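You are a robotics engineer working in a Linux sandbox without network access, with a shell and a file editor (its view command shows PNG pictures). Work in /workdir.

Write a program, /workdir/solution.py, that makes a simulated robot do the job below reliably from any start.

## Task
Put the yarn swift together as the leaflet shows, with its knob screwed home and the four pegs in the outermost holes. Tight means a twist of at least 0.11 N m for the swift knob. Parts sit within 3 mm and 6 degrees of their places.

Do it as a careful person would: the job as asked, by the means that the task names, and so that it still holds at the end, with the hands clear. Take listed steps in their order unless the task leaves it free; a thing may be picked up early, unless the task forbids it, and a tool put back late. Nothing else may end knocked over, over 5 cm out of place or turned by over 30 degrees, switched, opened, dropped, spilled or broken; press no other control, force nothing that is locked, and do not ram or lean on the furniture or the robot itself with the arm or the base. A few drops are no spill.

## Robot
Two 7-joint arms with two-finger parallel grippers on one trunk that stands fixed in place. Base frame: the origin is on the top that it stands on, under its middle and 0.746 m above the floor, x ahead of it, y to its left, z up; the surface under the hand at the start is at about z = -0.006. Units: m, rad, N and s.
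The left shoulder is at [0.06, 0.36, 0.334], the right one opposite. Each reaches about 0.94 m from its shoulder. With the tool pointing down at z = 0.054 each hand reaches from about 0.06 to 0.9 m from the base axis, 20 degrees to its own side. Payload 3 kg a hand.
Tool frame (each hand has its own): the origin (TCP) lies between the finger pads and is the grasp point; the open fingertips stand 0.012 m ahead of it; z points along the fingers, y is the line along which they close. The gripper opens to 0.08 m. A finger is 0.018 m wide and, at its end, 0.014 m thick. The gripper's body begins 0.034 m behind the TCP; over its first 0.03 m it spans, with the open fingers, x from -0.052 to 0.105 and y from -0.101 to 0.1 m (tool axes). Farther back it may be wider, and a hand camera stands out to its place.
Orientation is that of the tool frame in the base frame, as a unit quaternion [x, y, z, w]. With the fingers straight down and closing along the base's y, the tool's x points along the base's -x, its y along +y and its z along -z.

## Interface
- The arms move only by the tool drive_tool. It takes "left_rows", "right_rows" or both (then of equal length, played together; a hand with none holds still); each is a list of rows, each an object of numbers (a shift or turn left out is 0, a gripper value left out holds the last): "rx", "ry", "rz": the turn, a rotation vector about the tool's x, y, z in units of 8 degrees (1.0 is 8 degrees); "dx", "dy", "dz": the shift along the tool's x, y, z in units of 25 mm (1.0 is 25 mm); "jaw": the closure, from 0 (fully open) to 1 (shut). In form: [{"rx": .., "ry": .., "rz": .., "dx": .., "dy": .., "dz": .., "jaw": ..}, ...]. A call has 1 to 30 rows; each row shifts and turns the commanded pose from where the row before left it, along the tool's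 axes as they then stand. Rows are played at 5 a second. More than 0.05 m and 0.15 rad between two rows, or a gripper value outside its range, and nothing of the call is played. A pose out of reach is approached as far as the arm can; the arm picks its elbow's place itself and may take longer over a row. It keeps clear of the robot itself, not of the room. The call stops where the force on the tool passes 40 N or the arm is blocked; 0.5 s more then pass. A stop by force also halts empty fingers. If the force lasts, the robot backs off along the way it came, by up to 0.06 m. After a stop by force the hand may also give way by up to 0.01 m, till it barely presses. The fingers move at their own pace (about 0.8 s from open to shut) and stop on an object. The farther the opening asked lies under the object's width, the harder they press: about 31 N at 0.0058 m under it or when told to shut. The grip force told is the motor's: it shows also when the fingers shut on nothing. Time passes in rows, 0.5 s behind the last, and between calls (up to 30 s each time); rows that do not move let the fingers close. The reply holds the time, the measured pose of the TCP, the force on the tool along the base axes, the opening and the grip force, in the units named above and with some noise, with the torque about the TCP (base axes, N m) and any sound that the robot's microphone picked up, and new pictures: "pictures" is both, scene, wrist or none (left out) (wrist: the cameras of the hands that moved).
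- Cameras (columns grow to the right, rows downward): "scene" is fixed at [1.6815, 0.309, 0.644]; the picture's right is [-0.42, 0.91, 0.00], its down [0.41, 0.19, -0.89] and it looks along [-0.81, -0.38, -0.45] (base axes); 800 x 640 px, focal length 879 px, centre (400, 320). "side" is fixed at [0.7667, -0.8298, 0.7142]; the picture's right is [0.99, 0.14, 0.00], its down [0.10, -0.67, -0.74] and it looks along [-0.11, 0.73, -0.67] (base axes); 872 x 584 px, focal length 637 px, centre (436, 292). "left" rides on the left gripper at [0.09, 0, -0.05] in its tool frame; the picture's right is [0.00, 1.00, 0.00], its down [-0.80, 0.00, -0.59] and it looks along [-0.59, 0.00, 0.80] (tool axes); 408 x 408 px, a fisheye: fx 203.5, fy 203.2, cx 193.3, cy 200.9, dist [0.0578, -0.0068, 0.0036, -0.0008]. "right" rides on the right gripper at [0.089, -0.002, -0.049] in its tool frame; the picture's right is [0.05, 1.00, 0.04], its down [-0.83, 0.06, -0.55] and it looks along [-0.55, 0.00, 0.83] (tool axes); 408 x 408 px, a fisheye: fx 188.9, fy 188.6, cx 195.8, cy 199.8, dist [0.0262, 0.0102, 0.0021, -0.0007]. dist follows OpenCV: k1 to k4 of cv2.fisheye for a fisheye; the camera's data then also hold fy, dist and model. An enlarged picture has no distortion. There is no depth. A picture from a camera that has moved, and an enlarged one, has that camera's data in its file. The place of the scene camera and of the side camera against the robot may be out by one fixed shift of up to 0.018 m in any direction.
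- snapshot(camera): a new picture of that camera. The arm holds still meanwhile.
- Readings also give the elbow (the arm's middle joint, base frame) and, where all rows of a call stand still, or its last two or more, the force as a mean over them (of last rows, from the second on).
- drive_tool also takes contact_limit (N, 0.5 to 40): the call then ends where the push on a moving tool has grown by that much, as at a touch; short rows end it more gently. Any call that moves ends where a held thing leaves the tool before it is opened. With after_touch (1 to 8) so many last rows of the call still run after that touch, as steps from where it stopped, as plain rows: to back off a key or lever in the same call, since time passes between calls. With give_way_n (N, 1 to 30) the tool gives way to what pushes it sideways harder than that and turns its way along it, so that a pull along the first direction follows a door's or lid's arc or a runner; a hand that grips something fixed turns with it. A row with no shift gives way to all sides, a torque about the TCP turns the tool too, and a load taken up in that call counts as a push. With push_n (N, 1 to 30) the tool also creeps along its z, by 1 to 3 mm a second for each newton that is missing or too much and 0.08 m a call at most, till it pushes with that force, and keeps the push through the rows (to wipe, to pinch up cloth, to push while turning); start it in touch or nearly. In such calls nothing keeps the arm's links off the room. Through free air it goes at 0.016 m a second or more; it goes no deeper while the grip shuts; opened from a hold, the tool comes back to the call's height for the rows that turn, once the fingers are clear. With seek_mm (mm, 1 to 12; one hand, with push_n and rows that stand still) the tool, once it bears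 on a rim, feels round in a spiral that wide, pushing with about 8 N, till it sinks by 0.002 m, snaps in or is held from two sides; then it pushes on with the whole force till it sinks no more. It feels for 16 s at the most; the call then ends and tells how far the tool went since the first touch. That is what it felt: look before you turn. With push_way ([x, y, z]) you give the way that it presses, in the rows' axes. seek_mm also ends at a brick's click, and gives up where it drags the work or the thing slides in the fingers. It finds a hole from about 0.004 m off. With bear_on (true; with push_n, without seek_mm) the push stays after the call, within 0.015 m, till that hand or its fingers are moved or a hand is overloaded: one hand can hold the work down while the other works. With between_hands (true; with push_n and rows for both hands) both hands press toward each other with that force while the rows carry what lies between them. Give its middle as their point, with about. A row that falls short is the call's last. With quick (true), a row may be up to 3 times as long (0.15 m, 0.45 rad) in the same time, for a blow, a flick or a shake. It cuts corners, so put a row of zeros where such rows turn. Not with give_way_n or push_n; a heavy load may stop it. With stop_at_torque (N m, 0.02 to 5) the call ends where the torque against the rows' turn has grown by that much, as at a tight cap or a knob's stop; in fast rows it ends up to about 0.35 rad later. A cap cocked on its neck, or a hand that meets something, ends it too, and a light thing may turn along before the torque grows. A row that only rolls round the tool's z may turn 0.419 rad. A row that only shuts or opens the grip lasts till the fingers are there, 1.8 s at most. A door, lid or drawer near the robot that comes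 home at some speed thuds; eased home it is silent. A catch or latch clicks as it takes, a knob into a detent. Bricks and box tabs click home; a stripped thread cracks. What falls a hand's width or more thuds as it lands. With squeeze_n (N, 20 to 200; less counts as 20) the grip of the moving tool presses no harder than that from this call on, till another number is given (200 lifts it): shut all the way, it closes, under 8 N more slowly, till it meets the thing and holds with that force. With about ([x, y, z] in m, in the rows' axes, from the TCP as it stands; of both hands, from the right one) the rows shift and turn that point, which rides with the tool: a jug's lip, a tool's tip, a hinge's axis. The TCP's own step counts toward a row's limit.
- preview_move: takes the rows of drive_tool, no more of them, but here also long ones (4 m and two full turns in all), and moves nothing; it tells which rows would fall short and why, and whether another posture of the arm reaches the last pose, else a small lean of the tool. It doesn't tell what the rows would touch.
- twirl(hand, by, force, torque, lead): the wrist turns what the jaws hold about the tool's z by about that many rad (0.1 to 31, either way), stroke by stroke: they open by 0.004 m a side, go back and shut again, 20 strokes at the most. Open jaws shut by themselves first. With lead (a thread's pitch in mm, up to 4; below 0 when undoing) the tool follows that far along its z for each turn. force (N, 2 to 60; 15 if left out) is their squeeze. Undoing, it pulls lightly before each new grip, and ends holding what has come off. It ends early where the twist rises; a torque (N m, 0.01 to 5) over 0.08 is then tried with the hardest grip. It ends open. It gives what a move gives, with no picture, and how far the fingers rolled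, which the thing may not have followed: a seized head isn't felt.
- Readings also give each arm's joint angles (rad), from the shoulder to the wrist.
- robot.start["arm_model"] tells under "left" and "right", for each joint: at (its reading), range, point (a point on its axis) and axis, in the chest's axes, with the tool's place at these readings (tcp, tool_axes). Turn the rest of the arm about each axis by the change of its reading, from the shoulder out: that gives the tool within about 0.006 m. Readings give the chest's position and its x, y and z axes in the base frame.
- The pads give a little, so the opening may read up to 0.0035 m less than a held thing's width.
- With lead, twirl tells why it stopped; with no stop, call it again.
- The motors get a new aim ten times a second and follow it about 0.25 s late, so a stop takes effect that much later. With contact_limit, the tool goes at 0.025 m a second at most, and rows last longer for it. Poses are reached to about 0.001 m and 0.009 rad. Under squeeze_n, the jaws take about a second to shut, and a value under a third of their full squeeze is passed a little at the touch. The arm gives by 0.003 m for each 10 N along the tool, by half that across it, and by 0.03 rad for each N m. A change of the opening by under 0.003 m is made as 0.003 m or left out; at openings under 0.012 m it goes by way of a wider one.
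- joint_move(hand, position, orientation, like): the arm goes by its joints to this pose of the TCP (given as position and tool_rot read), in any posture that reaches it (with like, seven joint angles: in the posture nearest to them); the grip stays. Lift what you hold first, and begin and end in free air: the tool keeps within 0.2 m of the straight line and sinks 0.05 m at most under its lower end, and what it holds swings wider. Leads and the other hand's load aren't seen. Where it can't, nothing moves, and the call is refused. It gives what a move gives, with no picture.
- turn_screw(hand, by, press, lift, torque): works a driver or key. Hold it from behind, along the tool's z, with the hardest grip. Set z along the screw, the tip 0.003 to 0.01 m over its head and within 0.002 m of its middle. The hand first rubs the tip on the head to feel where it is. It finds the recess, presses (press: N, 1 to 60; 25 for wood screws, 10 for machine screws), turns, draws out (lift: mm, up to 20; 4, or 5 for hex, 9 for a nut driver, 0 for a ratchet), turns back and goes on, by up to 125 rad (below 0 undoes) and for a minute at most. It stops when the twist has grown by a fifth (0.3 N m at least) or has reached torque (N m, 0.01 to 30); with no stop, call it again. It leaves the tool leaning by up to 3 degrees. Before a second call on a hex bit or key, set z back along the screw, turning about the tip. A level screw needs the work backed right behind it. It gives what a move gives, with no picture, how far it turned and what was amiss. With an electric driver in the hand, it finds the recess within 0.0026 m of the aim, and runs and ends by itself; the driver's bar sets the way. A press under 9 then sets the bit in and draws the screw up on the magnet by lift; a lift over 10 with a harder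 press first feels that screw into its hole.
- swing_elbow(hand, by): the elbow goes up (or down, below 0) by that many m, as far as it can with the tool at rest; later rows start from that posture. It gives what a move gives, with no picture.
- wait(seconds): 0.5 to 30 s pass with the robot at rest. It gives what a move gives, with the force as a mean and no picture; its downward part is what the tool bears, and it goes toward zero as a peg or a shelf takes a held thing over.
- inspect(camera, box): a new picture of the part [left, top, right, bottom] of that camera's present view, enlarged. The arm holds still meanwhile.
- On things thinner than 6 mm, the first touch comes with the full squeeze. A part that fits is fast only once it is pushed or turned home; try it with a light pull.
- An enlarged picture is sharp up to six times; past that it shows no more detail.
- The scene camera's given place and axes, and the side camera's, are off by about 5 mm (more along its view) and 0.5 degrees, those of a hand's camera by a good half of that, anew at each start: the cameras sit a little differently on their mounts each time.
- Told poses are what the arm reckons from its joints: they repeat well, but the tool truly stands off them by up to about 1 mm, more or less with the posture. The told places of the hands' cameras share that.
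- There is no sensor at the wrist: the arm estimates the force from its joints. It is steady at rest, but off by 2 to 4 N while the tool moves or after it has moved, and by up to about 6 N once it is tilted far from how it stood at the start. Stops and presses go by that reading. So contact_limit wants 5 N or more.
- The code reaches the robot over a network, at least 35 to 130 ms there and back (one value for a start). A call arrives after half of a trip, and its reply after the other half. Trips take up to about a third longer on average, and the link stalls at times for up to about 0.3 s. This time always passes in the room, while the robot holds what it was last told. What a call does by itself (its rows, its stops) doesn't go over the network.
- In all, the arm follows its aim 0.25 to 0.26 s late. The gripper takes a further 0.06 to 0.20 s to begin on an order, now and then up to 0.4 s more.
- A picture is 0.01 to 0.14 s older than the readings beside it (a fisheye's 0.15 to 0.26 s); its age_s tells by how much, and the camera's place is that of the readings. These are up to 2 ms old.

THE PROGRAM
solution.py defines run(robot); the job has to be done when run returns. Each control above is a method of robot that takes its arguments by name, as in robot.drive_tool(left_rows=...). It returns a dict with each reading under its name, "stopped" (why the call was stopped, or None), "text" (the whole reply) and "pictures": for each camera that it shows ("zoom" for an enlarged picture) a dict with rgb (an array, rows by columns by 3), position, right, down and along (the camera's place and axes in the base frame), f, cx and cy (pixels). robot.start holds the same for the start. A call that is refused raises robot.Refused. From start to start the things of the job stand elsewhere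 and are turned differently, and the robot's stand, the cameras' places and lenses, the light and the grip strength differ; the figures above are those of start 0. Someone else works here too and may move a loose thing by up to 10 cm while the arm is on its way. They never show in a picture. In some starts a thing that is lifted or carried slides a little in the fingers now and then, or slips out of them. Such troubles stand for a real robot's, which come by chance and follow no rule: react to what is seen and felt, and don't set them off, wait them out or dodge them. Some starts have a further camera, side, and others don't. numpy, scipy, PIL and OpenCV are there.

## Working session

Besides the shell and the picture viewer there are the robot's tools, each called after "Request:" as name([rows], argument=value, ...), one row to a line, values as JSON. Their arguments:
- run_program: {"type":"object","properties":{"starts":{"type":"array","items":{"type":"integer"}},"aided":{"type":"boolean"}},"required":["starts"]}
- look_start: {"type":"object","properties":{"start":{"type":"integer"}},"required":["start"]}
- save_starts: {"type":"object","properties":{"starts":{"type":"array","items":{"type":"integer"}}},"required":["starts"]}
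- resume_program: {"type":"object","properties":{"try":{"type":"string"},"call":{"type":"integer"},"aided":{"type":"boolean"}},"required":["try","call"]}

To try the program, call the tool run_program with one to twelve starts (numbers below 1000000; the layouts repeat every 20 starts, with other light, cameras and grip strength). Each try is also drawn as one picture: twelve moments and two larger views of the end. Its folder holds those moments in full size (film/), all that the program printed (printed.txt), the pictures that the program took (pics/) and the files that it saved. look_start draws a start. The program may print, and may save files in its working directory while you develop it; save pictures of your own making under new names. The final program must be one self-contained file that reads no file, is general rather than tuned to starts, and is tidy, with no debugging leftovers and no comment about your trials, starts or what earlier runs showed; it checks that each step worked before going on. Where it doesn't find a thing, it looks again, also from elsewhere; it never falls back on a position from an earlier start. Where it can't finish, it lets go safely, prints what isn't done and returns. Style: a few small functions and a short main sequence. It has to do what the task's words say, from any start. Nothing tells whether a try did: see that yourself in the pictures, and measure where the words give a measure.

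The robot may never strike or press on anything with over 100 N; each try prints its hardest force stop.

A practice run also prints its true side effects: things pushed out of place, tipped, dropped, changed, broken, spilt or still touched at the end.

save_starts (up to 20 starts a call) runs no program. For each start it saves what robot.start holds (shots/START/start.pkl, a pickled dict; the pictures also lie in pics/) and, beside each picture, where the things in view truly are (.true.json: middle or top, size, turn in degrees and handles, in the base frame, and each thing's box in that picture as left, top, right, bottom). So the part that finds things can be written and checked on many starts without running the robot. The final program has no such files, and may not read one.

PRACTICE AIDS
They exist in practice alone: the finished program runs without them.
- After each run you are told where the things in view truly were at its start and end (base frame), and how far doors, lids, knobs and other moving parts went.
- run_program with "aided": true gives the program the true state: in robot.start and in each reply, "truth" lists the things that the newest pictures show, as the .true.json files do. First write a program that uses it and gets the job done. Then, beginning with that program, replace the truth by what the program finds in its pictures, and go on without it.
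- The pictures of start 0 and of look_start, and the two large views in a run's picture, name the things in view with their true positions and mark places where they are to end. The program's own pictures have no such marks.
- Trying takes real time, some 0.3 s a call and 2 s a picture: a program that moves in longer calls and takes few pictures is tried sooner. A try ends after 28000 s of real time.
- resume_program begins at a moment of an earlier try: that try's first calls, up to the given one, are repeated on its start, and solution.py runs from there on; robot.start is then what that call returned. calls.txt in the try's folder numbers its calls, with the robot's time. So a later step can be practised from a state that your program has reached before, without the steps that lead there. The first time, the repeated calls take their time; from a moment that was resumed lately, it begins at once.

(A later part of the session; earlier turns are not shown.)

```bash
cd /workdir && cat src/10_geometry.py src/20_parts.py src/30_vision.py
```

```text
"""Assemble the yarn swift: feet, spacer, arms, ring, knob and four pegs.

Every part is found by fitting its edges to pictures of the hand cameras, is measured
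again in the fingers, is lowered into place by touch and is then checked by sight.
"""
import itertools
from collections import namedtuple
from contextlib import suppress

import cv2
import numpy as np
from numpy.linalg import inv, norm
from scipy import fft, ndimage
from scipy.spatial import KDTree
from scipy.spatial.transform import Rotation

MM = 0.001
DEG = np.pi / 180
X, Y, Z = np.eye(3)
RANDOM = np.random.default_rng(0)


# ---------------------------------------------------------------- poses (4 x 4 matrices)

def shift(vector):
    pose = np.eye(4)
    pose[:3, 3] = vector
    return pose


def turn(rotvec):
    pose = np.eye(4)
    pose[:3, :3] = cv2.Rodrigues(np.asarray(rotvec, float))[0]
    return pose


def turn_about(point, rotvec):
    return shift(point) @ turn(rotvec) @ shift(-np.asarray(point))


def above(pose, height):
    return shift(height * Z) @ pose


def distance(pose, other):
    return norm(pose[:3, 3] - other[:3, 3])


def rotvec_of(pose):
    return Rotation.from_matrix(pose[:3, :3]).as_rotvec()


def apply(pose, points):
    return np.asarray(points) @ pose[:3, :3].T + pose[:3, 3]


def unit(vectors):
    return vectors / (norm(vectors, axis=-1, keepdims=True) + 1e-12)


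def swing(start, end):
    """The shortest rotation vector that takes one direction to another."""
    axis = np.cross(start, end)
    return unit(axis) * np.arctan2(norm(axis), np.dot(start, end))


def heading(vector):
    return np.arctan2(vector[1], vector[0])


def wrap(angle, period=2 * np.pi):
    return (angle + period / 2) % period - period / 2


# ---------------------------------------------------------------- shapes

def edge_rows(points, tangents, faces_a, faces_b, sharp):
    """Edge samples: point, tangent, the normals of both faces and whether it is a crease."""
    columns = [np.broadcast_to(c, points.shape) for c in (points, tangents, faces_a, faces_b)]
    return np.column_stack(columns + [np.full(len(points), sharp)])


def line_edges(start, end, facing, count):
    points = np.linspace(start, end, count)
    return edge_rows(points, unit(points[1] - points[0]), facing, facing, True)


def box_edges(low, high):
    corners, axes = np.array([low, high], float), np.eye(3)
    for along, i, j in itertools.product(range(3), (0, 1), (0, 1)):
        a, b = (along + 1) % 3, (along + 2) % 3
        length = high[along] - low[along]
        count = int(1.7 * np.sqrt(length)) + 1
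        steps = low[along] + length * (np.arange(count) + 0.5) / count
        points = np.outer(steps, axes[along]) + corners[i, a] * axes[a] + corners[j, b] * axes[b]
        yield edge_rows(points, axes[along], (2 * i - 1) * axes[a], (2 * j - 1) * axes[b], True)


def spokes(count, phase=0.0):
    angles = 2 * np.pi * (np.arange(count) + phase) / count
    return np.outer(np.cos(angles), X) + np.outer(np.sin(angles), Y)


def hole_edges(x, z, radius, facing):
    out = spokes(20)
    return edge_rows(x * X + z * Z + radius * out, np.cross(Z, out), facing * Z, facing * Z, True)


def turned_edges(profile, sides, crease):
    """Edges of a body turned about z; the profile lists (radius, height) from below."""
    corner, facet = spokes(sides, -0.5), spokes(sides)
    flat = np.cos(np.pi / sides)
    below = np.broadcast_to(-Z, facet.shape)
    for (r, z), (r_next, z_next) in zip(profile, [*profile[1:], (0, profile[-1][1])]):
        above = unit((z_next - z) * facet + (r - r_next) * flat * Z)
        rim, rim_next = r * corner + z * Z, r_next * corner + z_next * Z
        sharp = above[0] @ below[0] < np.cos(crease)
        for share in (np.arange(48 // sides) + 0.5) / (48 // sides):
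            points = rim + share * (np.roll(rim, -1, 0) - rim)
            yield edge_rows(points, np.cross(Z, facet), below, above, sharp)
        count = int(np.ceil(2.3 * np.sqrt(z_next - z)))
        for share in (np.arange(count) + 0.5) / max(count, 1):
            points = rim + share * (rim_next - rim)
            yield edge_rows(points, unit(rim_next - rim), np.roll(above, 1, 0), above, False)
        below = above


def box_distance(points, boxes):
    """Distance from each point to the nearest of the boxes."""
    beyond = np.maximum(boxes[:, None, 0] - points, points - boxes[:, None, 1]).clip(0)
    return np.sqrt(np.einsum("bpk,bpk->bp", beyond, beyond).min(0, initial=np.inf))


def box_lattice(low, high, spacing):
    """Points all through a box, at most that far apart."""
    steps = [np.linspace(a, b, int((b - a) / spacing) + 2) for a, b in zip(low, high)]
    return np.stack(np.meshgrid(*steps), -1).reshape(-1, 3)


class Solid:
    """Boxes (low and high corner) and a turned profile, in mm."""

    def __init__(self, boxes=(), profile=()):
        self.boxes, self.profile = np.reshape(boxes, (-1, 2, 3)), np.reshape(profile, (-1, 2))

    def hides(self, points, eye, margin):
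        """Whether the solid, grown by the margin, lies between each point and the eye."""
        rays = unit(eye - points) + 1e-9
        hidden = np.zeros(len(points), bool)

        def crossing(low, high):
            a, b = (low - margin - points) / rays, (high + margin - points) / rays
            return (np.minimum(a, b).max(1).clip(0),
                    np.minimum(np.maximum(a, b).min(1), norm(eye - points, axis=1)))

        for box in self.boxes:
            hidden |= np.less(*crossing(*box))
        if len(self.profile):
            radii, heights = self.profile.T
            side = radii.max() * (X + Y)
            near, far = crossing(heights[0] * Z - side, heights[-1] * Z + side)
            met = near < far
            depths = np.linspace(near[met], far[met], 24)[..., None]
            x, y, z = np.moveaxis(points[met] + depths * rays[met], -1, 0)
            hidden[met] |= (np.hypot(x, y) < np.interp(z, heights, radii) + margin).any(0)
        return hidden


class Shape(Solid):
    """A solid with the edges that it shows, the mouths of its holes among them."""

    def __init__(self, boxes=(), profile=(), holes=(), lines=(), sides=48, crease=40 * DEG):
        super().__init__(boxes, [(r * np.cos(np.pi / sides), z) for r, z in profile])
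        rows = [edge for box in boxes for edge in box_edges(*box)] + list(lines)
        rows += turned_edges(profile, sides, crease) if profile else []
        rows = np.vstack(rows)
        for side in (0.2, -0.2):
            beside = rows[:, :3] + side * (rows[:, 6:9] - rows[:, 9:12])
            rows = rows[box_distance(beside, self.boxes) > 0]
        rows = np.vstack([rows] + [hole_edges(*hole) for hole in holes])
        self.points, self.tangents, self.faces_a, self.faces_b = np.hsplit(rows[:, :12], 4)
        self.sharp = rows[:, 12] > 0
        self.bounds = np.array([self.points.min(0), self.points.max(0)])
        self.size = norm(self.bounds[1] - self.bounds[0])
        thinned = self.points[np.unique(self.points // 5, axis=0, return_index=True)[1]]
        self.cloud = np.vstack([thinned] + [box_lattice(*box, self.size / 28) for box in boxes])


class Part:
    """A thing of some kind and size at a pose in the base frame."""

    def __init__(self, kind, pose, scale=1.0):
        self.kind, self.shape, self.pose, self.scale = kind, kind.shape, pose, scale

    def at(self, pose):
        return Part(self.kind, pose, self.scale)

    def point(self, local):
        return apply(self.pose, np.asarray(local) * self.scale * MM)

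    def local(self, points):
        return (points - self.pose[:3, 3]) @ self.axes / (self.scale * MM)

    @property
    def axes(self):
        return self.pose[:3, :3]

    @property
    def centre(self):
        return self.point(self.shape.bounds.mean(0))

    @property
    def cloud(self):
        return self.point(self.shape.cloud)

    def hides(self, points, eye, margin):
        return self.shape.hides(self.local(points), self.local(eye), margin)

    def outline(self, eye, others=()):
        """Indices of the edge samples that show as lines when seen from the eye."""
        shape = self.shape
        rays = unit(self.local(eye) - shape.points)
        a, b = (rays * shape.faces_a).sum(1), (rays * shape.faces_b).sum(1)
        seen = np.flatnonzero(np.where(shape.sharp, np.maximum(a, b) > 0.1, a * b < 0))
        for part, margin in [(self, -0.15)] + [(other, 0.3) for other in others]:
            seen = seen[~part.hides(self.point(shape.points[seen]), eye, margin)]
        return seen


# ---------------------------------------------------------------- the kit (mm at full size)

# period: the turn about z that leaves it alike (0: round); marks: (x, z, radius) of the
# spots that are enlarged to measure it; width and grips: the width between the fingers and
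# the (x, z, cost) of grasp points; seat: its height in the swift; ledges: the heights above its
# seat at which it meets the spindle, a lap or a hole.
Kind = namedtuple("Kind", "name shape period marks width grips seat ledges",
                  defaults=(2 * np.pi, (), 0, (), 0, ()))
USUAL_SIZE = 0.965
BEVEL = 0.08
SPINDLE_TOP = 101.4
KNOB_HOME = 91.5
OUTER_HOLE = 150


def lapped_bar(length, width, height, notch_up):
    """The three boxes of a bar with a half lap in its middle."""
    end, side, top, lap = length / 2 - BEVEL, width / 2 - BEVEL, height - BEVEL, width / 2 + 0.65
    low, high = (0, height / 2 - 0.25) if notch_up else (height / 2 + 0.25, top)
    return [((-end, -side, 0), (-lap, side, top)), ((lap, -side, 0), (end, side, top)),
            ((-lap, -side, low), (lap, side, high))]


def bar_grips(places, height):
    return [(side * x, height + 3 * high, (x / 80) ** 2 + 1.5 * high)
            for x in places for side in (-1, 1) for high in (0, 1)]


def swift_arm(name, notch_up):
    holes = [(x, z, 4.8, facing) for x in (-OUTER_HOLE, -110, 110, OUTER_HOLE)
             for z, facing in ((18, 1), (0, -1))]
    holes += [(0, 8.8, 4.8, 1), (0, 0, 4.8, -1)] if notch_up else [(0, 18, 4.8, 1), (0, 9.2, 4.8, -1)]
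    return Kind(name, Shape(lapped_bar(330, 30, 18, notch_up), holes=holes), np.pi,
                [(0, 12, 36), (-125, 12, 48), (125, 12, 48)], 30, bar_grips((32, 50, 70, 90, 130), 15.5),
                64, [SPINDLE_TOP - 64] if notch_up else [SPINDLE_TOP - 73, 18, 9])


FOOT = Kind("spindle foot",
            Shape(lapped_bar(220, 36, 24, True), [(4, 12), (4, SPINDLE_TOP - 1.8), (3, SPINDLE_TOP)]),
            np.pi, [(0, 96, 16), (0, 20, 100)])
CROSS = Kind("cross foot",
             Shape(lapped_bar(220, 36, 24, False), holes=[(0, 24, 4.75, 1), (0, 12.2, 4.75, -1)]),
             np.pi, [(0, 18, 38), (-95, 18, 38), (95, 18, 38)], 36,
             bar_grips((30, 64, 70, 85), 19), 0, [SPINDLE_TOP - 12, 24, 12])
SPACER = Kind("spacer",
              Shape(profile=[(20, 0), (20, 10), (15, 14), (15, 26), (20, 30), (20, 40)],
                    holes=[(0, 40, 4.5, 1), (0, 0, 4.5, -1)]),
              0, [(0, 22, 32)], 40, [(0, 43, 0), (0, 35, 1)], 24, [SPINDLE_TOP - 24])
LOWER_ARM = swift_arm("lower arm", True)
UPPER_ARM = swift_arm("upper arm", False)
RING = Kind("ring", Shape(profile=[(16, 0), (16, 8)], holes=[(0, 8, 4.5, 1), (0, 0, 4.5, -1)]),
            0, [(0, 4, 24)], 32, [(0, 14.5, 0), (0, 16, 1.5)], 82, [SPINDLE_TOP - 82])
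KNOB = Kind("knob",
            Shape(profile=[(12, 0), (12, 4), (17, 7), (17, 16), (16, 20), (3, 22.5)],
                  holes=[(0, 0, 4.2, -1)], sides=12, crease=12 * DEG),
            30 * DEG, [(0, 12, 27)], 33, [(0, 18, 0), (0, 21, 1.5)], SPINDLE_TOP - 1.7)
PEG = Kind("peg",
           Shape(profile=[(3, 0), (4.4, 2.4), (4.4, 16), (8, 16), (8, 20), (7, 24), (7, 82),
                          (9, 87), (9, 93), (5, 98)]),
           0, [(0, 52, 56), (0, 14, 22)], 14, [(0, 71, 0), (0, 60, 0.5), (0, 76, 0.7)], 66, [16])
RACK = Kind("peg rack", Shape([((-92.5, -15, 0), (92.5, 15, 18))]), np.pi)
BOARD = Kind("board", Shape([((-400, -160, -8), (400, 160, 0))]))
LEAFLET = Kind("leaflet", Shape([((-210, 0, 3), (210, 3, 302))]))
LEAFLET_LEAN = 30 * DEG
RACK_ON_BOARD = np.array([267.5, 115, 0])
STACK = (FOOT, CROSS, SPACER, LOWER_ARM, UPPER_ARM, RING, KNOB)


# ---------------------------------------------------------------- the hand (mm, tool frame)

FINGER_CORNER = np.array([9, 0, 12]) * MM
CAMERA_BOXES = [((68, -25, -95), (120, 25, -36)), ((30, -12, -115), (90, 12, -62))]


def hand_boxes(gap):
    """The hand without its camera, with the fingers that far apart."""
    y = gap / MM / 2
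    finger = np.array([((-9, y, -7), (9, y + 14, 12)), ((-11, y + 4, -22), (11, y + 21, -7)),
                       ((-11, y + 10, -36), (11, y + 27, -22))])
    body = [((-25, -101, -60), (25, 101, -35)), ((-32, -104, -115), (32, 104, -60)),
            ((-52, -18, -88), (-25, 18, -42)), ((-70, -50, -150), (50, 85, -115)),
            ((-50, -50, -290), (50, 50, -150))]
    return np.concatenate([finger, np.sort(finger * [1, -1, 1], axis=1), body])


def pad_edges():
    """The edges of the black pads of the open fingers, as their camera sees them."""
    near_top, near_end, far_top = np.array([(9, 49.4, -5.2), (9, 49.4, 10.05), (-8.6, 48, -5.2)])
    lines = [(near_top, near_end)] + [(c, c - 7 * Y) for c in (near_top, near_end, far_top)]
    for (start, end), mirror in itertools.product(lines, ([1, 1, 1], [1, -1, 1])):
        yield line_edges(start * mirror, end * mirror, X, 14)[2:-2]


PADS = Kind("finger pads", Shape(lines=pad_edges()))


# ---------------------------------------------------------------- pictures and edge fitting

def camera_pose(picture):
    pose = shift(picture["position"])
    axes = np.column_stack([picture["right"], picture["down"], picture["along"]])
    pose[:3, :3] = Rotation.from_matrix(axes).as_matrix()
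    return pose


def project(picture, camera, points):
    """Pixels of points in a picture taken from that pose, and which of them lie in it."""
    x, y, z = np.moveaxis((points - camera[:3, 3]) @ camera[:3, :3], -1, 0)
    if picture.get("model") == "fisheye":
        radius = np.hypot(x, y) + 1e-9
        angle = np.arctan2(radius, z)
        gain = angle * np.polyval([*picture["dist"][::-1], 1], angle ** 2) / radius
        ahead = angle < 0.98
    else:
        gain, ahead = 1 / np.maximum(z, 1e-3), z > 0.01
    u = picture["f"] * gain * x + picture["cx"]
    v = picture.get("fy", picture["f"]) * gain * y + picture["cy"]
    rows, columns = picture["rgb"].shape[:2]
    inside = ahead & (u > 3) & (u < columns - 4) & (v > 3) & (v < rows - 4)
    return np.stack([u, v], -1), inside


class View:
    """A picture, the tool pose and camera mount that it was taken with, and what hid the view."""

    def __init__(self, picture, tool, mount, blockers=()):
        self.picture, self.tool, self.mount, self.blockers = picture, tool, mount, list(blockers)
        self.camera = tool @ mount
        self.image = cv2.GaussianBlur(picture["rgb"].astype(np.float32), (0, 0), 0.7)

    def colours(self, grid, camera=None):
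        """The colours at a two-dimensional array of points, and which are in the picture."""
        pixels, inside = project(self.picture, self.camera if camera is None else camera, grid)
        return cv2.remap(self.image, pixels.astype(np.float32), None, cv2.INTER_LINEAR,
                         borderMode=cv2.BORDER_REPLICATE), inside


Edges = namedtuple("Edges", "points across pixel offsets strengths")
Fit = namedtuple("Fit", "part support correction")


def find_edges(part, view, camera, others, span):
    """Search the picture across each visible edge sample; offsets are in m at the part."""
    eye = camera[:3, 3]
    seen = part.outline(eye, [*others, *view.blockers])
    seen = seen[project(view.picture, camera, part.point(part.shape.points[seen]))[1]]
    if len(seen) < 6:
        return None
    points = part.point(part.shape.points[seen])
    rays = unit(points - eye)
    across = unit(np.cross(rays, part.shape.tangents[seen] @ part.axes.T))
    ends = project(view.picture, camera, np.stack([points, points + MM * across]))[0]
    pixel = MM / norm(ends[1] - ends[0], axis=1, keepdims=True)
    step = np.maximum(span / 20, 0.6 * pixel)
    offsets = step * np.arange(-22, 23)
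    line = points[:, None] + offsets[..., None] * across[:, None]
    aside = (np.cross(across, rays) * np.maximum(2 * pixel, step))[:, None]
    left, middle, right = (view.colours(line + side * aside, camera)[0] for side in (-1, 0, 1))
    colour = (left + middle + right) / 3
    change = norm(colour[:, 2:] - colour[:, :-2], axis=2)
    before, here, after = change[:, :-2], change[:, 1:-1], change[:, 2:]
    peak = (here > before) & (here >= after)
    between = peak * 0.5 * (before - after) / np.minimum(before + after - 2 * here, -1e-6)
    slant = norm(left - right, axis=2)[:, 2:-2]
    contrast = (here - 0.5 * slant).clip(0) / (norm(colour[:, 2:-2], axis=2) + 40)
    strengths = peak * contrast ** 2 / (contrast ** 2 + 0.03 ** 2)
    best = np.argsort(-strengths, axis=1)[:, :5]
    return Edges(points, across, pixel, np.take_along_axis(offsets[:, 2:-2] + between * step, best, 1),
                 np.take_along_axis(strengths, best, 1))


def best_of_scatter(score, spread, rounds=5, count=200):
    """Maximise a score of many trials at once by sampling ever closer round the best."""
    best = np.zeros(len(spread))
    for _ in range(rounds):
        trials = np.vstack([best, best + spread * RANDOM.normal(size=(count, len(spread)))])
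        elite = trials[np.argsort(-score(trials))[:count // 12]]
        best, spread = elite[0], 0.8 * elite.std(0)
    return best


def rough_step(slopes, edges, spread, width):
    """The change of pose that lays most edge samples on edges, by a wide search."""
    def score(trials):
        moves = (slopes @ trials.T).astype(np.float32)
        miss = (edges.offsets.T[..., None].astype(np.float32) - moves) / np.float32(width)
        return (edges.strengths.T[..., None].astype(np.float32) / (1 + miss * miss)).max(0).sum(0)

    return best_of_scatter(score, spread)


def fine_step(slopes, edges, state, slack, step, span):
    """Weighted least squares onto the nearest edges, held back by the slack."""
    for share in (0.3, 0.25, 0.2, 0.15, 0.15):
        width = np.maximum(share * span, edges.pixel)
        miss = (edges.offsets - (slopes @ step)[:, None]) / width
        pulls = edges.strengths * np.exp(-0.5 * miss ** 2)
        total = pulls.sum(1) + 1e-9
        weights = 0.2 * total / (total + 0.3) / width[:, 0] ** 2
        step = np.linalg.solve((slopes.T * weights) @ slopes + np.diag(slack ** -2),
                               slopes.T @ (weights * (pulls * edges.offsets).sum(1) / total)
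                               - state / slack ** 2)
    return step


def fit(part, views, others=(), shifts=4 * MM, turns=6 * DEG, stretch=0.0, mount=(0, 0)):
    """Fit a part's edges to pictures; its support is the share of them that were found.

    The part may shift, turn and stretch, and the camera's mount shift and turn, by about the
    amounts given. Each posture of the arm is allowed a small error of its own.
    """
    views = [view for view in views if project(view.picture, view.camera, part.cloud)[1].any()]
    if not views:
        return Fit(part, 0.0, np.eye(4))
    postures = np.unique([next(i for i, other in enumerate(views)
                               if abs(other.tool - view.tool).max() < 0.004) for view in views],
                         return_inverse=True)[1]
    slack = 1e-9 + np.r_[shifts * np.ones(3), turns * np.array([1, 1, part.kind.period > 0]), stretch,
                         np.repeat(mount, 3), np.full(3 * postures.max() + 3, 0.3 * MM * (postures.max() > 0))]
    state, span = np.zeros(len(slack)), 2.5 * max(np.max(shifts), mount[0])
    while True:
        pose = shift(state[:3]) @ turn_about(part.centre, part.axes @ state[3:6]) @ part.pose
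        moved = Part(part.kind, pose, part.scale * (1 + state[6]))
        correction = shift(state[7:10]) @ turn(state[10:13])
        slopes, found = [], []
        for view, posture in zip(views, postures):
            camera = shift(state[13:].reshape(-1, 3)[posture]) @ view.tool @ correction @ view.mount
            edges = find_edges(moved, view, camera, others, span)
            if edges:
                found.append(edges)
                slopes.append(edge_slopes(moved, view, edges, np.eye(postures.max() + 1)[posture]))
        if not found:
            return Fit(part, 0.0, np.eye(4))
        slopes, edges = np.vstack(slopes), Edges(*map(np.vstack, zip(*found)))
        if span < max(0.5 * MM, 2 * np.median(edges.pixel)):
            met = (abs(edges.offsets) < 0.9 * edges.pixel + 0.15 * MM) & (edges.strengths > 0.2)
            return Fit(moved, met.any(1).sum() / (len(met) + 5), correction)
        step = np.zeros(len(slack))
        if span > 3 * MM:
            spread = np.minimum(slack, 0.25 * span / (slopes.std(0) + 1e-9))
            some = slice(None, None, len(slopes) // 250 + 1)
            step = rough_step(slopes[some], Edges(*(e[some] for e in edges)), spread, span / 6)
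        state = state + fine_step(slopes, edges, state, slack, step, span)
        span *= 0.6


def best_fit(fits):
    return max(fits, key=lambda found: found.support)


def edge_slopes(part, view, edges, posture):
    """How far each edge sample moves across itself for a change of each unknown of a fit."""
    points, across, axes = edges.points, edges.across, view.tool[:3, :3]
    return np.column_stack([across, np.cross(points - part.centre, across) @ part.axes,
                            ((points - part.pose[:3, 3]) * across).sum(1), -across @ axes,
                            -np.cross(points - view.tool[:3, 3], across) @ axes,
                            -np.kron(posture, across)])
```

```bash
cd /workdir && cat src/40_hand.py src/50_bench.py src/60_search.py
```

```text
# ---------------------------------------------------------------- the arms

class Trouble(Exception):
    """A step did not go as planned."""


POINT_DOWN = turn(np.pi * Y)
OPEN = 0.08
ROW_KEYS = ("dx", "dy", "dz", "rx", "ry", "rz")


class Kinematics:
    """One arm's joints, from the model that the robot tells."""

    def __init__(self, model, chest):
        self.zero, self.limits = np.array(model["at"]), np.array(model["range"])
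        self.points, self.axes = np.add(model["point"], chest), unit(np.array(model["axis"]))
        self.tool = shift(np.add(model["tcp"], chest))
        self.tool[:3, :3] = Rotation.from_matrix(np.transpose(model["tool_axes"])).as_matrix()

    def forward(self, joints):
        """The tool's pose and every joint's point and axis."""
        pose, points, axes = np.eye(4), [], []
        for point, axis, angle in zip(self.points, self.axes, joints - self.zero):
            points.append(apply(pose, point))
            axes.append(pose[:3, :3] @ axis)
            pose = pose @ turn_about(point, axis * angle)
        return pose @ self.tool, np.array(points), np.array(axes)

    def to_wrist(self, tool):
        return tool[:3, 3] - 0.207 * tool[:3, 2] - self.points[0]

    def may_reach(self, goal):
        return norm(self.to_wrist(goal)) < 0.81

    def solve(self, goal):
        """Joint angles with the elbow up and well inside all limits, or None."""
        if not self.may_reach(goal):
            return None
        joints = np.array([heading(self.to_wrist(goal)) * self.axes[0, 2], 0.4, 0, 1.8, 0, 0.95, 0])
        twist = rotvec_of(inv(self.forward(joints)[0]) @ goal)[2]
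        joints[6] = twist * (self.axes[6] @ self.tool[:3, 2])
        for _ in range(14):
            pose, points, axes = self.forward(joints)
            miss = np.r_[goal[:3, 3] - pose[:3, 3], rotvec_of(goal @ inv(pose))]
            if norm(miss) < 1e-4:
                middle = self.limits[6].mean()
                joints[6] = middle + wrap(joints[6] - middle)
                return joints if self.room(joints) > 0 else None
            slopes = np.c_[np.cross(axes, pose[:3, 3] - points), axes].T
            slopes[:, 2] = 0
            step = slopes.T @ np.linalg.solve(slopes @ slopes.T + 1e-5 * np.eye(6), miss)
            joints = joints + step * min(1, 0.5 / abs(step).max())
        return None

    def room(self, joints):
        """How far the arm is from a joint limit, a straight elbow or a straight wrist."""
        to_limit = np.minimum(joints - self.limits[:, 0], self.limits[:, 1] - joints).min()
        return min(to_limit - 0.04, joints[3] - 0.62, joints[5] - 0.1)


class Hand:
    """One arm with its gripper and camera."""

    def __init__(self, robot, side):
        self.robot, self.side, self.reply = robot, side, robot.start
        self.arm = Kinematics(robot.start["arm_model"][side], robot.start["chest position"])
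        self.shoulder = self.arm.points[0]
        self.lens = robot.start["pictures"][side]
        self.mount = inv(self.tool) @ camera_pose(self.lens)
        self.told_mount = self.mount
        self.aim = self.tool
        self.load = self.grip = None

    def reading(self, name):
        return np.array(self.reply[f"{self.side}_{name}"])

    @property
    def tool(self):
        pose = shift(self.reading("position"))
        pose[:3, :3] = Rotation.from_quat(self.reading("tool_rot")).as_matrix()
        return pose

    @property
    def gap(self):
        return float(self.reading("finger_gap"))

    def play(self, rows, **options):
        self.reply = self.robot.drive_tool(**{self.side + "_rows": rows}, **options)
        if self.reply["stopped"]:
            self.aim = self.tool
        return not self.reply["stopped"]

    def follow(self, poses, **options):
        """Go through poses, one to a row; False if the tool did not get to the last."""
        rows = []
        for pose in poses:
            way = inv(self.aim) @ pose
            step, twist = (way[:3, 3] / MM).round(1), (rotvec_of(way) / DEG).round(1)
            rows.append(dict(zip(ROW_KEYS, np.r_[step / 25, twist / 8].tolist())))
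            self.aim = self.aim @ shift(step * MM) @ turn(twist * DEG)
        played = all(self.play(rows[i:i + 30], **options) for i in range(0, len(rows), 30))
        if played and distance(self.tool, self.aim) < 6 * MM:
            return True
        self.aim = self.tool
        return False

    def drive(self, goal, speed=0.12, wiggle=0.0, **options):
        """Go straight to a pose, wiggling sideways by about that much on the way."""
        way, twist = goal[:3, 3] - self.aim[:3, 3], rotvec_of(inv(self.aim) @ goal)
        count = int(max(norm(way) * 5 / speed, norm(twist) / 0.1)) + 1
        sideways = RANDOM.uniform(-wiggle, wiggle, (count - 1, 3)) * [1, 1, 0]
        poses = [shift(way * row / count + aside) @ self.aim @ turn(twist * row / count)
                 for row, aside in enumerate(sideways, 1)]
        return self.follow(poses + [goal], **options)

    def twirl(self, angle):
        """Run a knob down its thread with a light grip; True once it has met its seat."""
        self.reply = self.robot.twirl(hand=self.side, by=angle, lead=1.2, force=8, torque=0.06)
        self.aim = self.tool
        return bool(self.reply["stopped"])

    def jump(self, goal):
        """Go to a pose by the joints."""
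        joints = self.arm.solve(goal)
        if joints is None:
            raise Trouble(f"the {self.side} hand does not reach there")
        try:
            self.reply = self.robot.joint_move(
                hand=self.side, position=goal[:3, 3].tolist(), like=joints.tolist(),
                orientation=Rotation.from_matrix(goal[:3, :3]).as_quat().tolist())
        except self.robot.Refused as refusal:
            raise Trouble(f"a move was refused: {refusal}") from None
        self.aim = self.tool if self.reply["stopped"] else goal
        if self.reply["stopped"]:
            raise Trouble(f"a move was stopped: {self.reply['stopped']}")

    def set_gap(self, gap):
        self.play([{"jaw": float(np.clip(1 - gap / OPEN, 0, 1))}])

    def rest(self):
        """Stand still for long enough that the next picture shows the arm at rest."""
        self.reply = self.robot.wait(seconds=0.5)
        if self.load:
            self.load.pose = self.tool @ inv(self.grip)

    def sees(self, point):
        return bool(project(self.lens, self.tool @ self.mount, point)[1])

    def look(self, point=None, radius=None):
        """A picture enlarged round a point, or the whole picture."""
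        if point is None:
            picture = self.robot.snapshot(camera=self.side)["pictures"][self.side]
        else:
            camera = self.tool @ self.mount
            size = self.lens["rgb"].shape[0]
            middle = project(self.lens, camera, point)[0].clip(10, size - 10)
            half = max(size / 12, self.lens["f"] * np.arctan2(radius, norm(point - camera[:3, 3])))
            box = np.r_[middle - half, middle + half].clip(0, size)
            picture = self.robot.inspect(camera=self.side, box=box.tolist())["pictures"]["zoom"]
        tool = camera_pose(picture) @ inv(self.told_mount)
        blockers = [Part(Kind("hand", Solid(hand_boxes(self.gap))), tool)]
        return View(picture, tool, self.mount, blockers)

    def look_at(self, part, margin=0.0):
        """Enlarged pictures of the nearest two of a part's marks that are in view."""
        marks = [(part.point([x, 0, z]), radius * MM + margin) for x, z, radius in part.kind.marks]
        marks.sort(key=lambda mark: (not self.sees(mark[0]), norm(mark[0] - self.tool[:3, 3])))
        return [self.look(*mark) for mark in marks[:2]]

    def calibrate_on_pads(self):
        """Correct the camera's told place by where it sees the open fingers."""
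        views = [self.look(apply(self.tool, side * 0.046 * Y), 0.026) for side in (-1, 1)]
        fits = []
        for offset in itertools.product((-4 * MM, 0, 4 * MM), repeat=3):
            mount = shift(offset) @ self.told_mount
            found = fit(Part(PADS, views[0].tool), [View(v.picture, v.tool, mount) for v in views],
                        shifts=0, turns=0, mount=(2.5 * MM, 0.1 * DEG))
            fits.append((found.support, found.correction @ mount))
        support, self.mount = max(fits, key=lambda pair: pair[0])
        return support > 0.65


# ---------------------------------------------------------------- the bench and the ways over it

CORNERS = np.array(list(itertools.product((0, 1), repeat=3)))


class Obstacles:
    """Things that the hands and their loads have to keep clear of."""

    def __init__(self, board, things):
        self.board = board
        self.cloud = np.vstack([board.pose[:3, 3] - Z] + [thing.cloud for thing in things])
        self.tree = KDTree(self.cloud)

    def floor(self, points):
        """The height of the board or of the table under each point."""
        beside = (abs(self.board.local(points)[..., :2]) > BOARD.shape.bounds[1, :2] + 3).any(-1)
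        return self.board.pose[2, 3] + beside * BOARD.shape.bounds[0, 2] * self.board.scale * MM

    def room(self, pose, boxes):
        """How far boxes (mm) at a pose are from all things; zero if they reach the floor."""
        corners = apply(pose, MM * (boxes[:, :1] + CORNERS * (boxes[:, 1:] - boxes[:, :1])))
        if (corners[..., 2] < self.floor(corners) + 0.8 * MM).any():
            return 0.0
        points = apply(inv(pose), self.cloud) / MM
        near = ((points > boxes.min((0, 1)) - 60) & (points < boxes.max((0, 1)) + 60)).all(1)
        return box_distance(points[near], boxes).min(initial=60) * MM

    def hand_room(self, tool, gap):
        return self.room(tool, np.concatenate([hand_boxes(gap), CAMERA_BOXES]))

    def part_room(self, part):
        return self.room(part.pose, part.shape.bounds[None] * part.scale)

    def laden_room(self, hand, tool):
        load = [self.part_room(hand.load.at(tool @ inv(hand.grip)))] if hand.load else []
        return min([self.hand_room(tool, hand.gap)] + load)

    def arm_room(self, arm, joints):
        points = arm.forward(joints)[1]
        links = np.linspace(points[1:4], points[2:5], 8).reshape(-1, 3)
        return self.tree.query(links)[0].min() - 0.075


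class Bench:
    """Both hands, and what is known of the things in front of them."""

    def __init__(self, robot):
        self.robot = robot
        self.hands = [Hand(robot, side) for side in ("right", "left")]
        self.board = Part(BOARD, np.eye(4))
        self.things, self.swift, self.tight = [], [], False

    def others(self, *parts):
        return [thing for thing in self.things if thing not in parts]

    def mounted(self, *kinds):
        return [part for part in self.swift if part.kind in kinds]

    def loose(self, *kinds):
        return [part for part in self.others(*self.swift) if part.kind in kinds]

    def obstacles(self, *ignored):
        return Obstacles(self.board, self.others(*ignored))

    def holder(self, part):
        return next((hand for hand in self.hands if hand.load is part), None)

    def forget(self, part):
        self.things = self.others(part)
        self.swift = [other for other in self.swift if other is not part]

    def nearest_hand(self, point):
        return min(self.hands, key=lambda hand: norm(point - hand.shoulder))

    def travel(self, hand, goal):
        """Bring a hand and its load to a pose, after the other hand has made way."""
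        for other in self.hands:
            if other is not hand:
                self.park(other)
        self.fly(hand, goal)

    def park(self, hand):
        aside = hand.shoulder * [1, 1.5, 0] + [0.31, 0, 0.38]
        if norm(hand.aim[:3, 3] - aside) > 0.02:
            self.fly(hand, shift(aside) @ POINT_DOWN)

    def fly(self, hand, goal):
        """Go to a pose by the lowest of several ways that is clear."""
        obstacles = self.obstacles(hand.load)
        for height in (0, 0.17, 0.22, 0.27, 0.33, 0.39, 0.45):
            stops = [raised(hand, pose, height) for pose in (hand.aim, goal) if pose[2, 3] < height - 0.02]
            if way_is_clear(hand, stops + [goal], obstacles):
                for stop in stops + [goal]:
                    hand.jump(stop)
                return
        raise Trouble(f"there is no clear way for the {hand.side} hand")


def raised(hand, pose, height):
    """The pose lifted to a height and drawn in until it is within reach."""
    pose = above(pose, height - pose[2, 3])
    inward = unit((hand.shoulder - pose[:3, 3]) * [1, 1, 0])
    drawn_in = (shift(inward * 0.02 * step) @ pose for step in range(10))
    return next((stop for stop in drawn_in if hand.arm.solve(stop) is not None), pose)


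def way_is_clear(hand, stops, obstacles):
    """Whether arm, hand and load keep their distance while the joints go through the stops."""
    def room(joints):
        return min(obstacles.laden_room(hand, hand.arm.forward(joints)[0]),
                   obstacles.arm_room(hand.arm, joints))

    postures = [hand.reading("joint angles")] + [hand.arm.solve(stop) for stop in stops]
    if any(joints is None for joints in postures):
        return False
    for start, end in zip(postures, postures[1:]):
        rooms = np.array([room(joints) for joints in
                          np.linspace(start, end, int(abs(end - start).max() / 0.05) + 4)])
        growth = 3 * MM * np.arange(len(rooms))
        needed = np.minimum(0.7 * rooms[0] + growth, 0.7 * rooms[-1] + growth[::-1])
        if (rooms < np.minimum(needed, 35 * MM)).any():
            return False
    return True


def go_to_view(bench, hand, point, height, spin=0.0):
    """Bring a hand that high over a point, with its camera looking down at it on a slant."""
    facing = shift(point + height * Z) @ turn((heading(point - hand.shoulder) + spin) * Z)
    wanted = facing @ shift((0.07 - 0.4 * height) * X) @ POINT_DOWN
    outward = unit((point - hand.shoulder) * [1, 1, 0])
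    obstacles = bench.obstacles(hand.load)
    for offset in sorted(np.arange(-0.3, 0.2, 0.02), key=abs):
        tool = shift(offset * outward) @ wanted
        if hand.arm.solve(tool) is not None and obstacles.laden_room(hand, tool) > 0.025:
            bench.travel(hand, tool)
            if not hand.load and hand.gap < 0.9 * OPEN:
                hand.set_gap(OPEN)
            return hand.rest()
    raise Trouble(f"the {hand.side} camera cannot get there")


# ---------------------------------------------------------------- searching

def level_grid(frame, half, cell):
    """Points in the xy plane of a frame, to the given distances from its origin."""
    grid = np.mgrid[-half[0]:half[0]:cell, -half[1]:half[1]:cell, 0:1]
    return apply(frame, np.moveaxis(grid, 0, -1)[:, :, 0])


def find_board(view, frame):
    """The green board, as far as its colour tells, in the plane of a frame."""
    grid = level_grid(frame, (0.7, 0.7), 4 * MM)
    colours, inside = view.colours(grid)
    greenness = np.log(colours + 10) @ [-0.75, 1, -0.25]
    green = inside & (greenness > np.percentile(greenness[inside], [25, 96]).mean())
    green = ndimage.binary_opening(green, iterations=2)
    patches = ndimage.label(ndimage.binary_dilation(green, iterations=6))[0]
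    points = grid[green & (patches == np.bincount(patches[green], minlength=1).argmax())]
    middle, (length, width), angle = cv2.minAreaRect(points[:, :2].astype(np.float32))
    yaw = wrap((angle + 90 * (length < width)) * DEG, np.pi)
    return Part(BOARD, shift([*middle, frame[2, 3]]) @ turn(yaw * Z), USUAL_SIZE)


def find_leaflet(board, views):
    """The leaflet: the best fit among the places round the board where a panel is paler
    than the table along its lower edge and its sides."""
    model = Part(LEAFLET, shift(-8 * MM * Z) @ turn(-LEAFLET_LEAN * X))
    paths = (np.array([(x, 0, 200), (x, 0, z), (0, 0, z), (-x, 0, z), (-x, 0, 200)])
             for x, z in ((192, 20), (228, -16)))
    rims = [model.point(np.vstack(np.linspace(path[:-1], path[1:], 6))) for path in paths]

    def paleness(places):
        axes = Rotation.from_rotvec(-places[:, 2:] * Z).as_matrix()
        origins = (places * [1, 1, 0] + board.pose[:3, 3])[:, None]
        total = 0
        for view in views:
            (paper, seen), (table, also) = (view.colours(rim @ axes + origins) for rim in rims)
            bluer = np.log((paper + 10) / (table + 10)) @ [-1, 0, 1]
            total = total + (seen * also * bluer.clip(-0.1, 0.1)).sum(1)
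        return total

    fits = []
    for sector in np.arange(0, 2 * np.pi, 0.5):
        out, bearing, yaw = np.mgrid[0.24:0.55:0.02, sector:sector + 0.5:0.06, -0.9:0.9:0.1].reshape(3, -1)
        places = np.c_[-out * np.sin(bearing), out * np.cos(bearing), bearing + yaw]
        x, y, yaw = places[paleness(places).argmax()]
        guess = model.at(shift(board.pose[:3, 3] + [x, y, 0]) @ turn(yaw * Z) @ model.pose)
        fits += [fit(guess, views, (), np.array([12, 12, 2]) * MM, np.array([0.5, 2, 3]) * DEG)
                 for _ in range(2)]
    return best_fit(fits)


def edge_field(views, grid):
    """The edges that the views agree on in a level grid, as strength * exp(2i * direction)."""
    field, count = np.zeros(grid.shape[:2], np.complex64), 0.3
    for view in views:
        colours, inside = view.colours(grid)
        levels = np.log(colours + 25)
        tensor = ((cv2.Sobel(levels, -1, 1, 0) - 1j * cv2.Sobel(levels, -1, 0, 1)) ** 2).sum(-1)
        field, count = field + inside * tensor / (abs(tensor) + 0.15), count + inside
    field = field / count.astype(np.float32)
    return ndimage.gaussian_filter(field, 0.7) - ndimage.gaussian_filter(field, 6)


def likely_places(model, views, frame, half, count):
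    """Where, turned about the vertical, a model's level edges best match those in the views.

    The model is posed relative to the frame; so many copies are given in the base frame.
    """
    seen = model.outline(100 * Z)
    points, tangents = model.point(model.shape.points[seen]), model.shape.tangents[seen] @ model.axes.T
    points, tangents = (values[abs(tangents[:, 2]) < 0.4] for values in (points, tangents))
    cell = max(1.8, model.shape.size / 110) * MM
    grid = level_grid(frame, half, cell)
    size = [fft.next_fast_len(n) for n in grid.shape[:2]]
    layer = np.round((points[:, 2] - np.median(points[:, 2])) / 0.025)
    layers = [layer == number for number in np.unique(layer)]
    spectra = [fft.fft2(edge_field(views, grid + np.median(points[among, 2]) * Z), size)
               for among in layers]
    upright = abs(model.pose[2, 2]) > 0.99
    yaws = np.arange(0, model.kind.period + 1e-6 if upright else 2 * np.pi, 3 * cell / MM / model.shape.size)
    best, best_yaw = np.full(size, -np.inf), np.zeros(size)
    for yaw in yaws:
        spin, total = turn(yaw * Z), 0
        cells = np.round(apply(spin, points)[:, :2] / cell).astype(int) % size
        directions = (apply(spin, tangents) @ [1, 1j, 0]) ** 2
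        for among, spectrum in zip(layers, spectra):
            template = np.zeros(size, np.complex64)
            template[tuple(cells[among].T)] = directions[among]
            total = total + spectrum * fft.fft2(template).conj()
        score = fft.ifft2(total).real
        best, best_yaw = np.maximum(best, score), np.where(score > best, yaw, best_yaw)
    peaks = np.argwhere(best == ndimage.maximum_filter(best, 9))
    peaks = peaks[np.argsort(-best[tuple(peaks.T)])[:count]]
    return [model.at(frame @ shift([*(peak * cell - half), 0]) @ turn(best_yaw[tuple(peak)] * Z) @ model.pose)
            for peak in peaks]


def resting(kind, roll, scale):
    """A part rolled onto one of its sides, lying at the origin."""
    part = Part(kind, turn(roll * X), scale)
    return part.at(shift(-np.r_[part.centre[:2], part.cloud[:, 2].min()]) @ part.pose)


def coincide(first, second):
    """Whether much of either part lies within the bounds of the other."""
    def share(part, other):
        points, (low, high) = other.local(part.cloud), other.shape.bounds
        return ((points > low - 2) & (points < high + 2)).all(1).mean()

    return max(share(first, second), share(second, first)) > 0.4


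def search(models, views, known, frame, half=(0.6, 0.34)):
    """Fits of models that rest somewhere in the plane of a frame and are no known thing;
    the best first, and one to a place."""
    def is_new(part, things):
        return not any(coincide(part, thing) for thing in things)

    fits = [fit(guess, views, known, turns=turns * DEG)
            for model in models
            for guess in likely_places(model, views, frame, half, 24 if model.kind is PEG else 8)
            if is_new(guess, known) for turns in (3, 10)]
    distinct = []
    for found in sorted(fits, key=lambda found: -found.support):
        if is_new(found.part, known + [other.part for other in distinct]):
            distinct.append(found)
    return distinct
```

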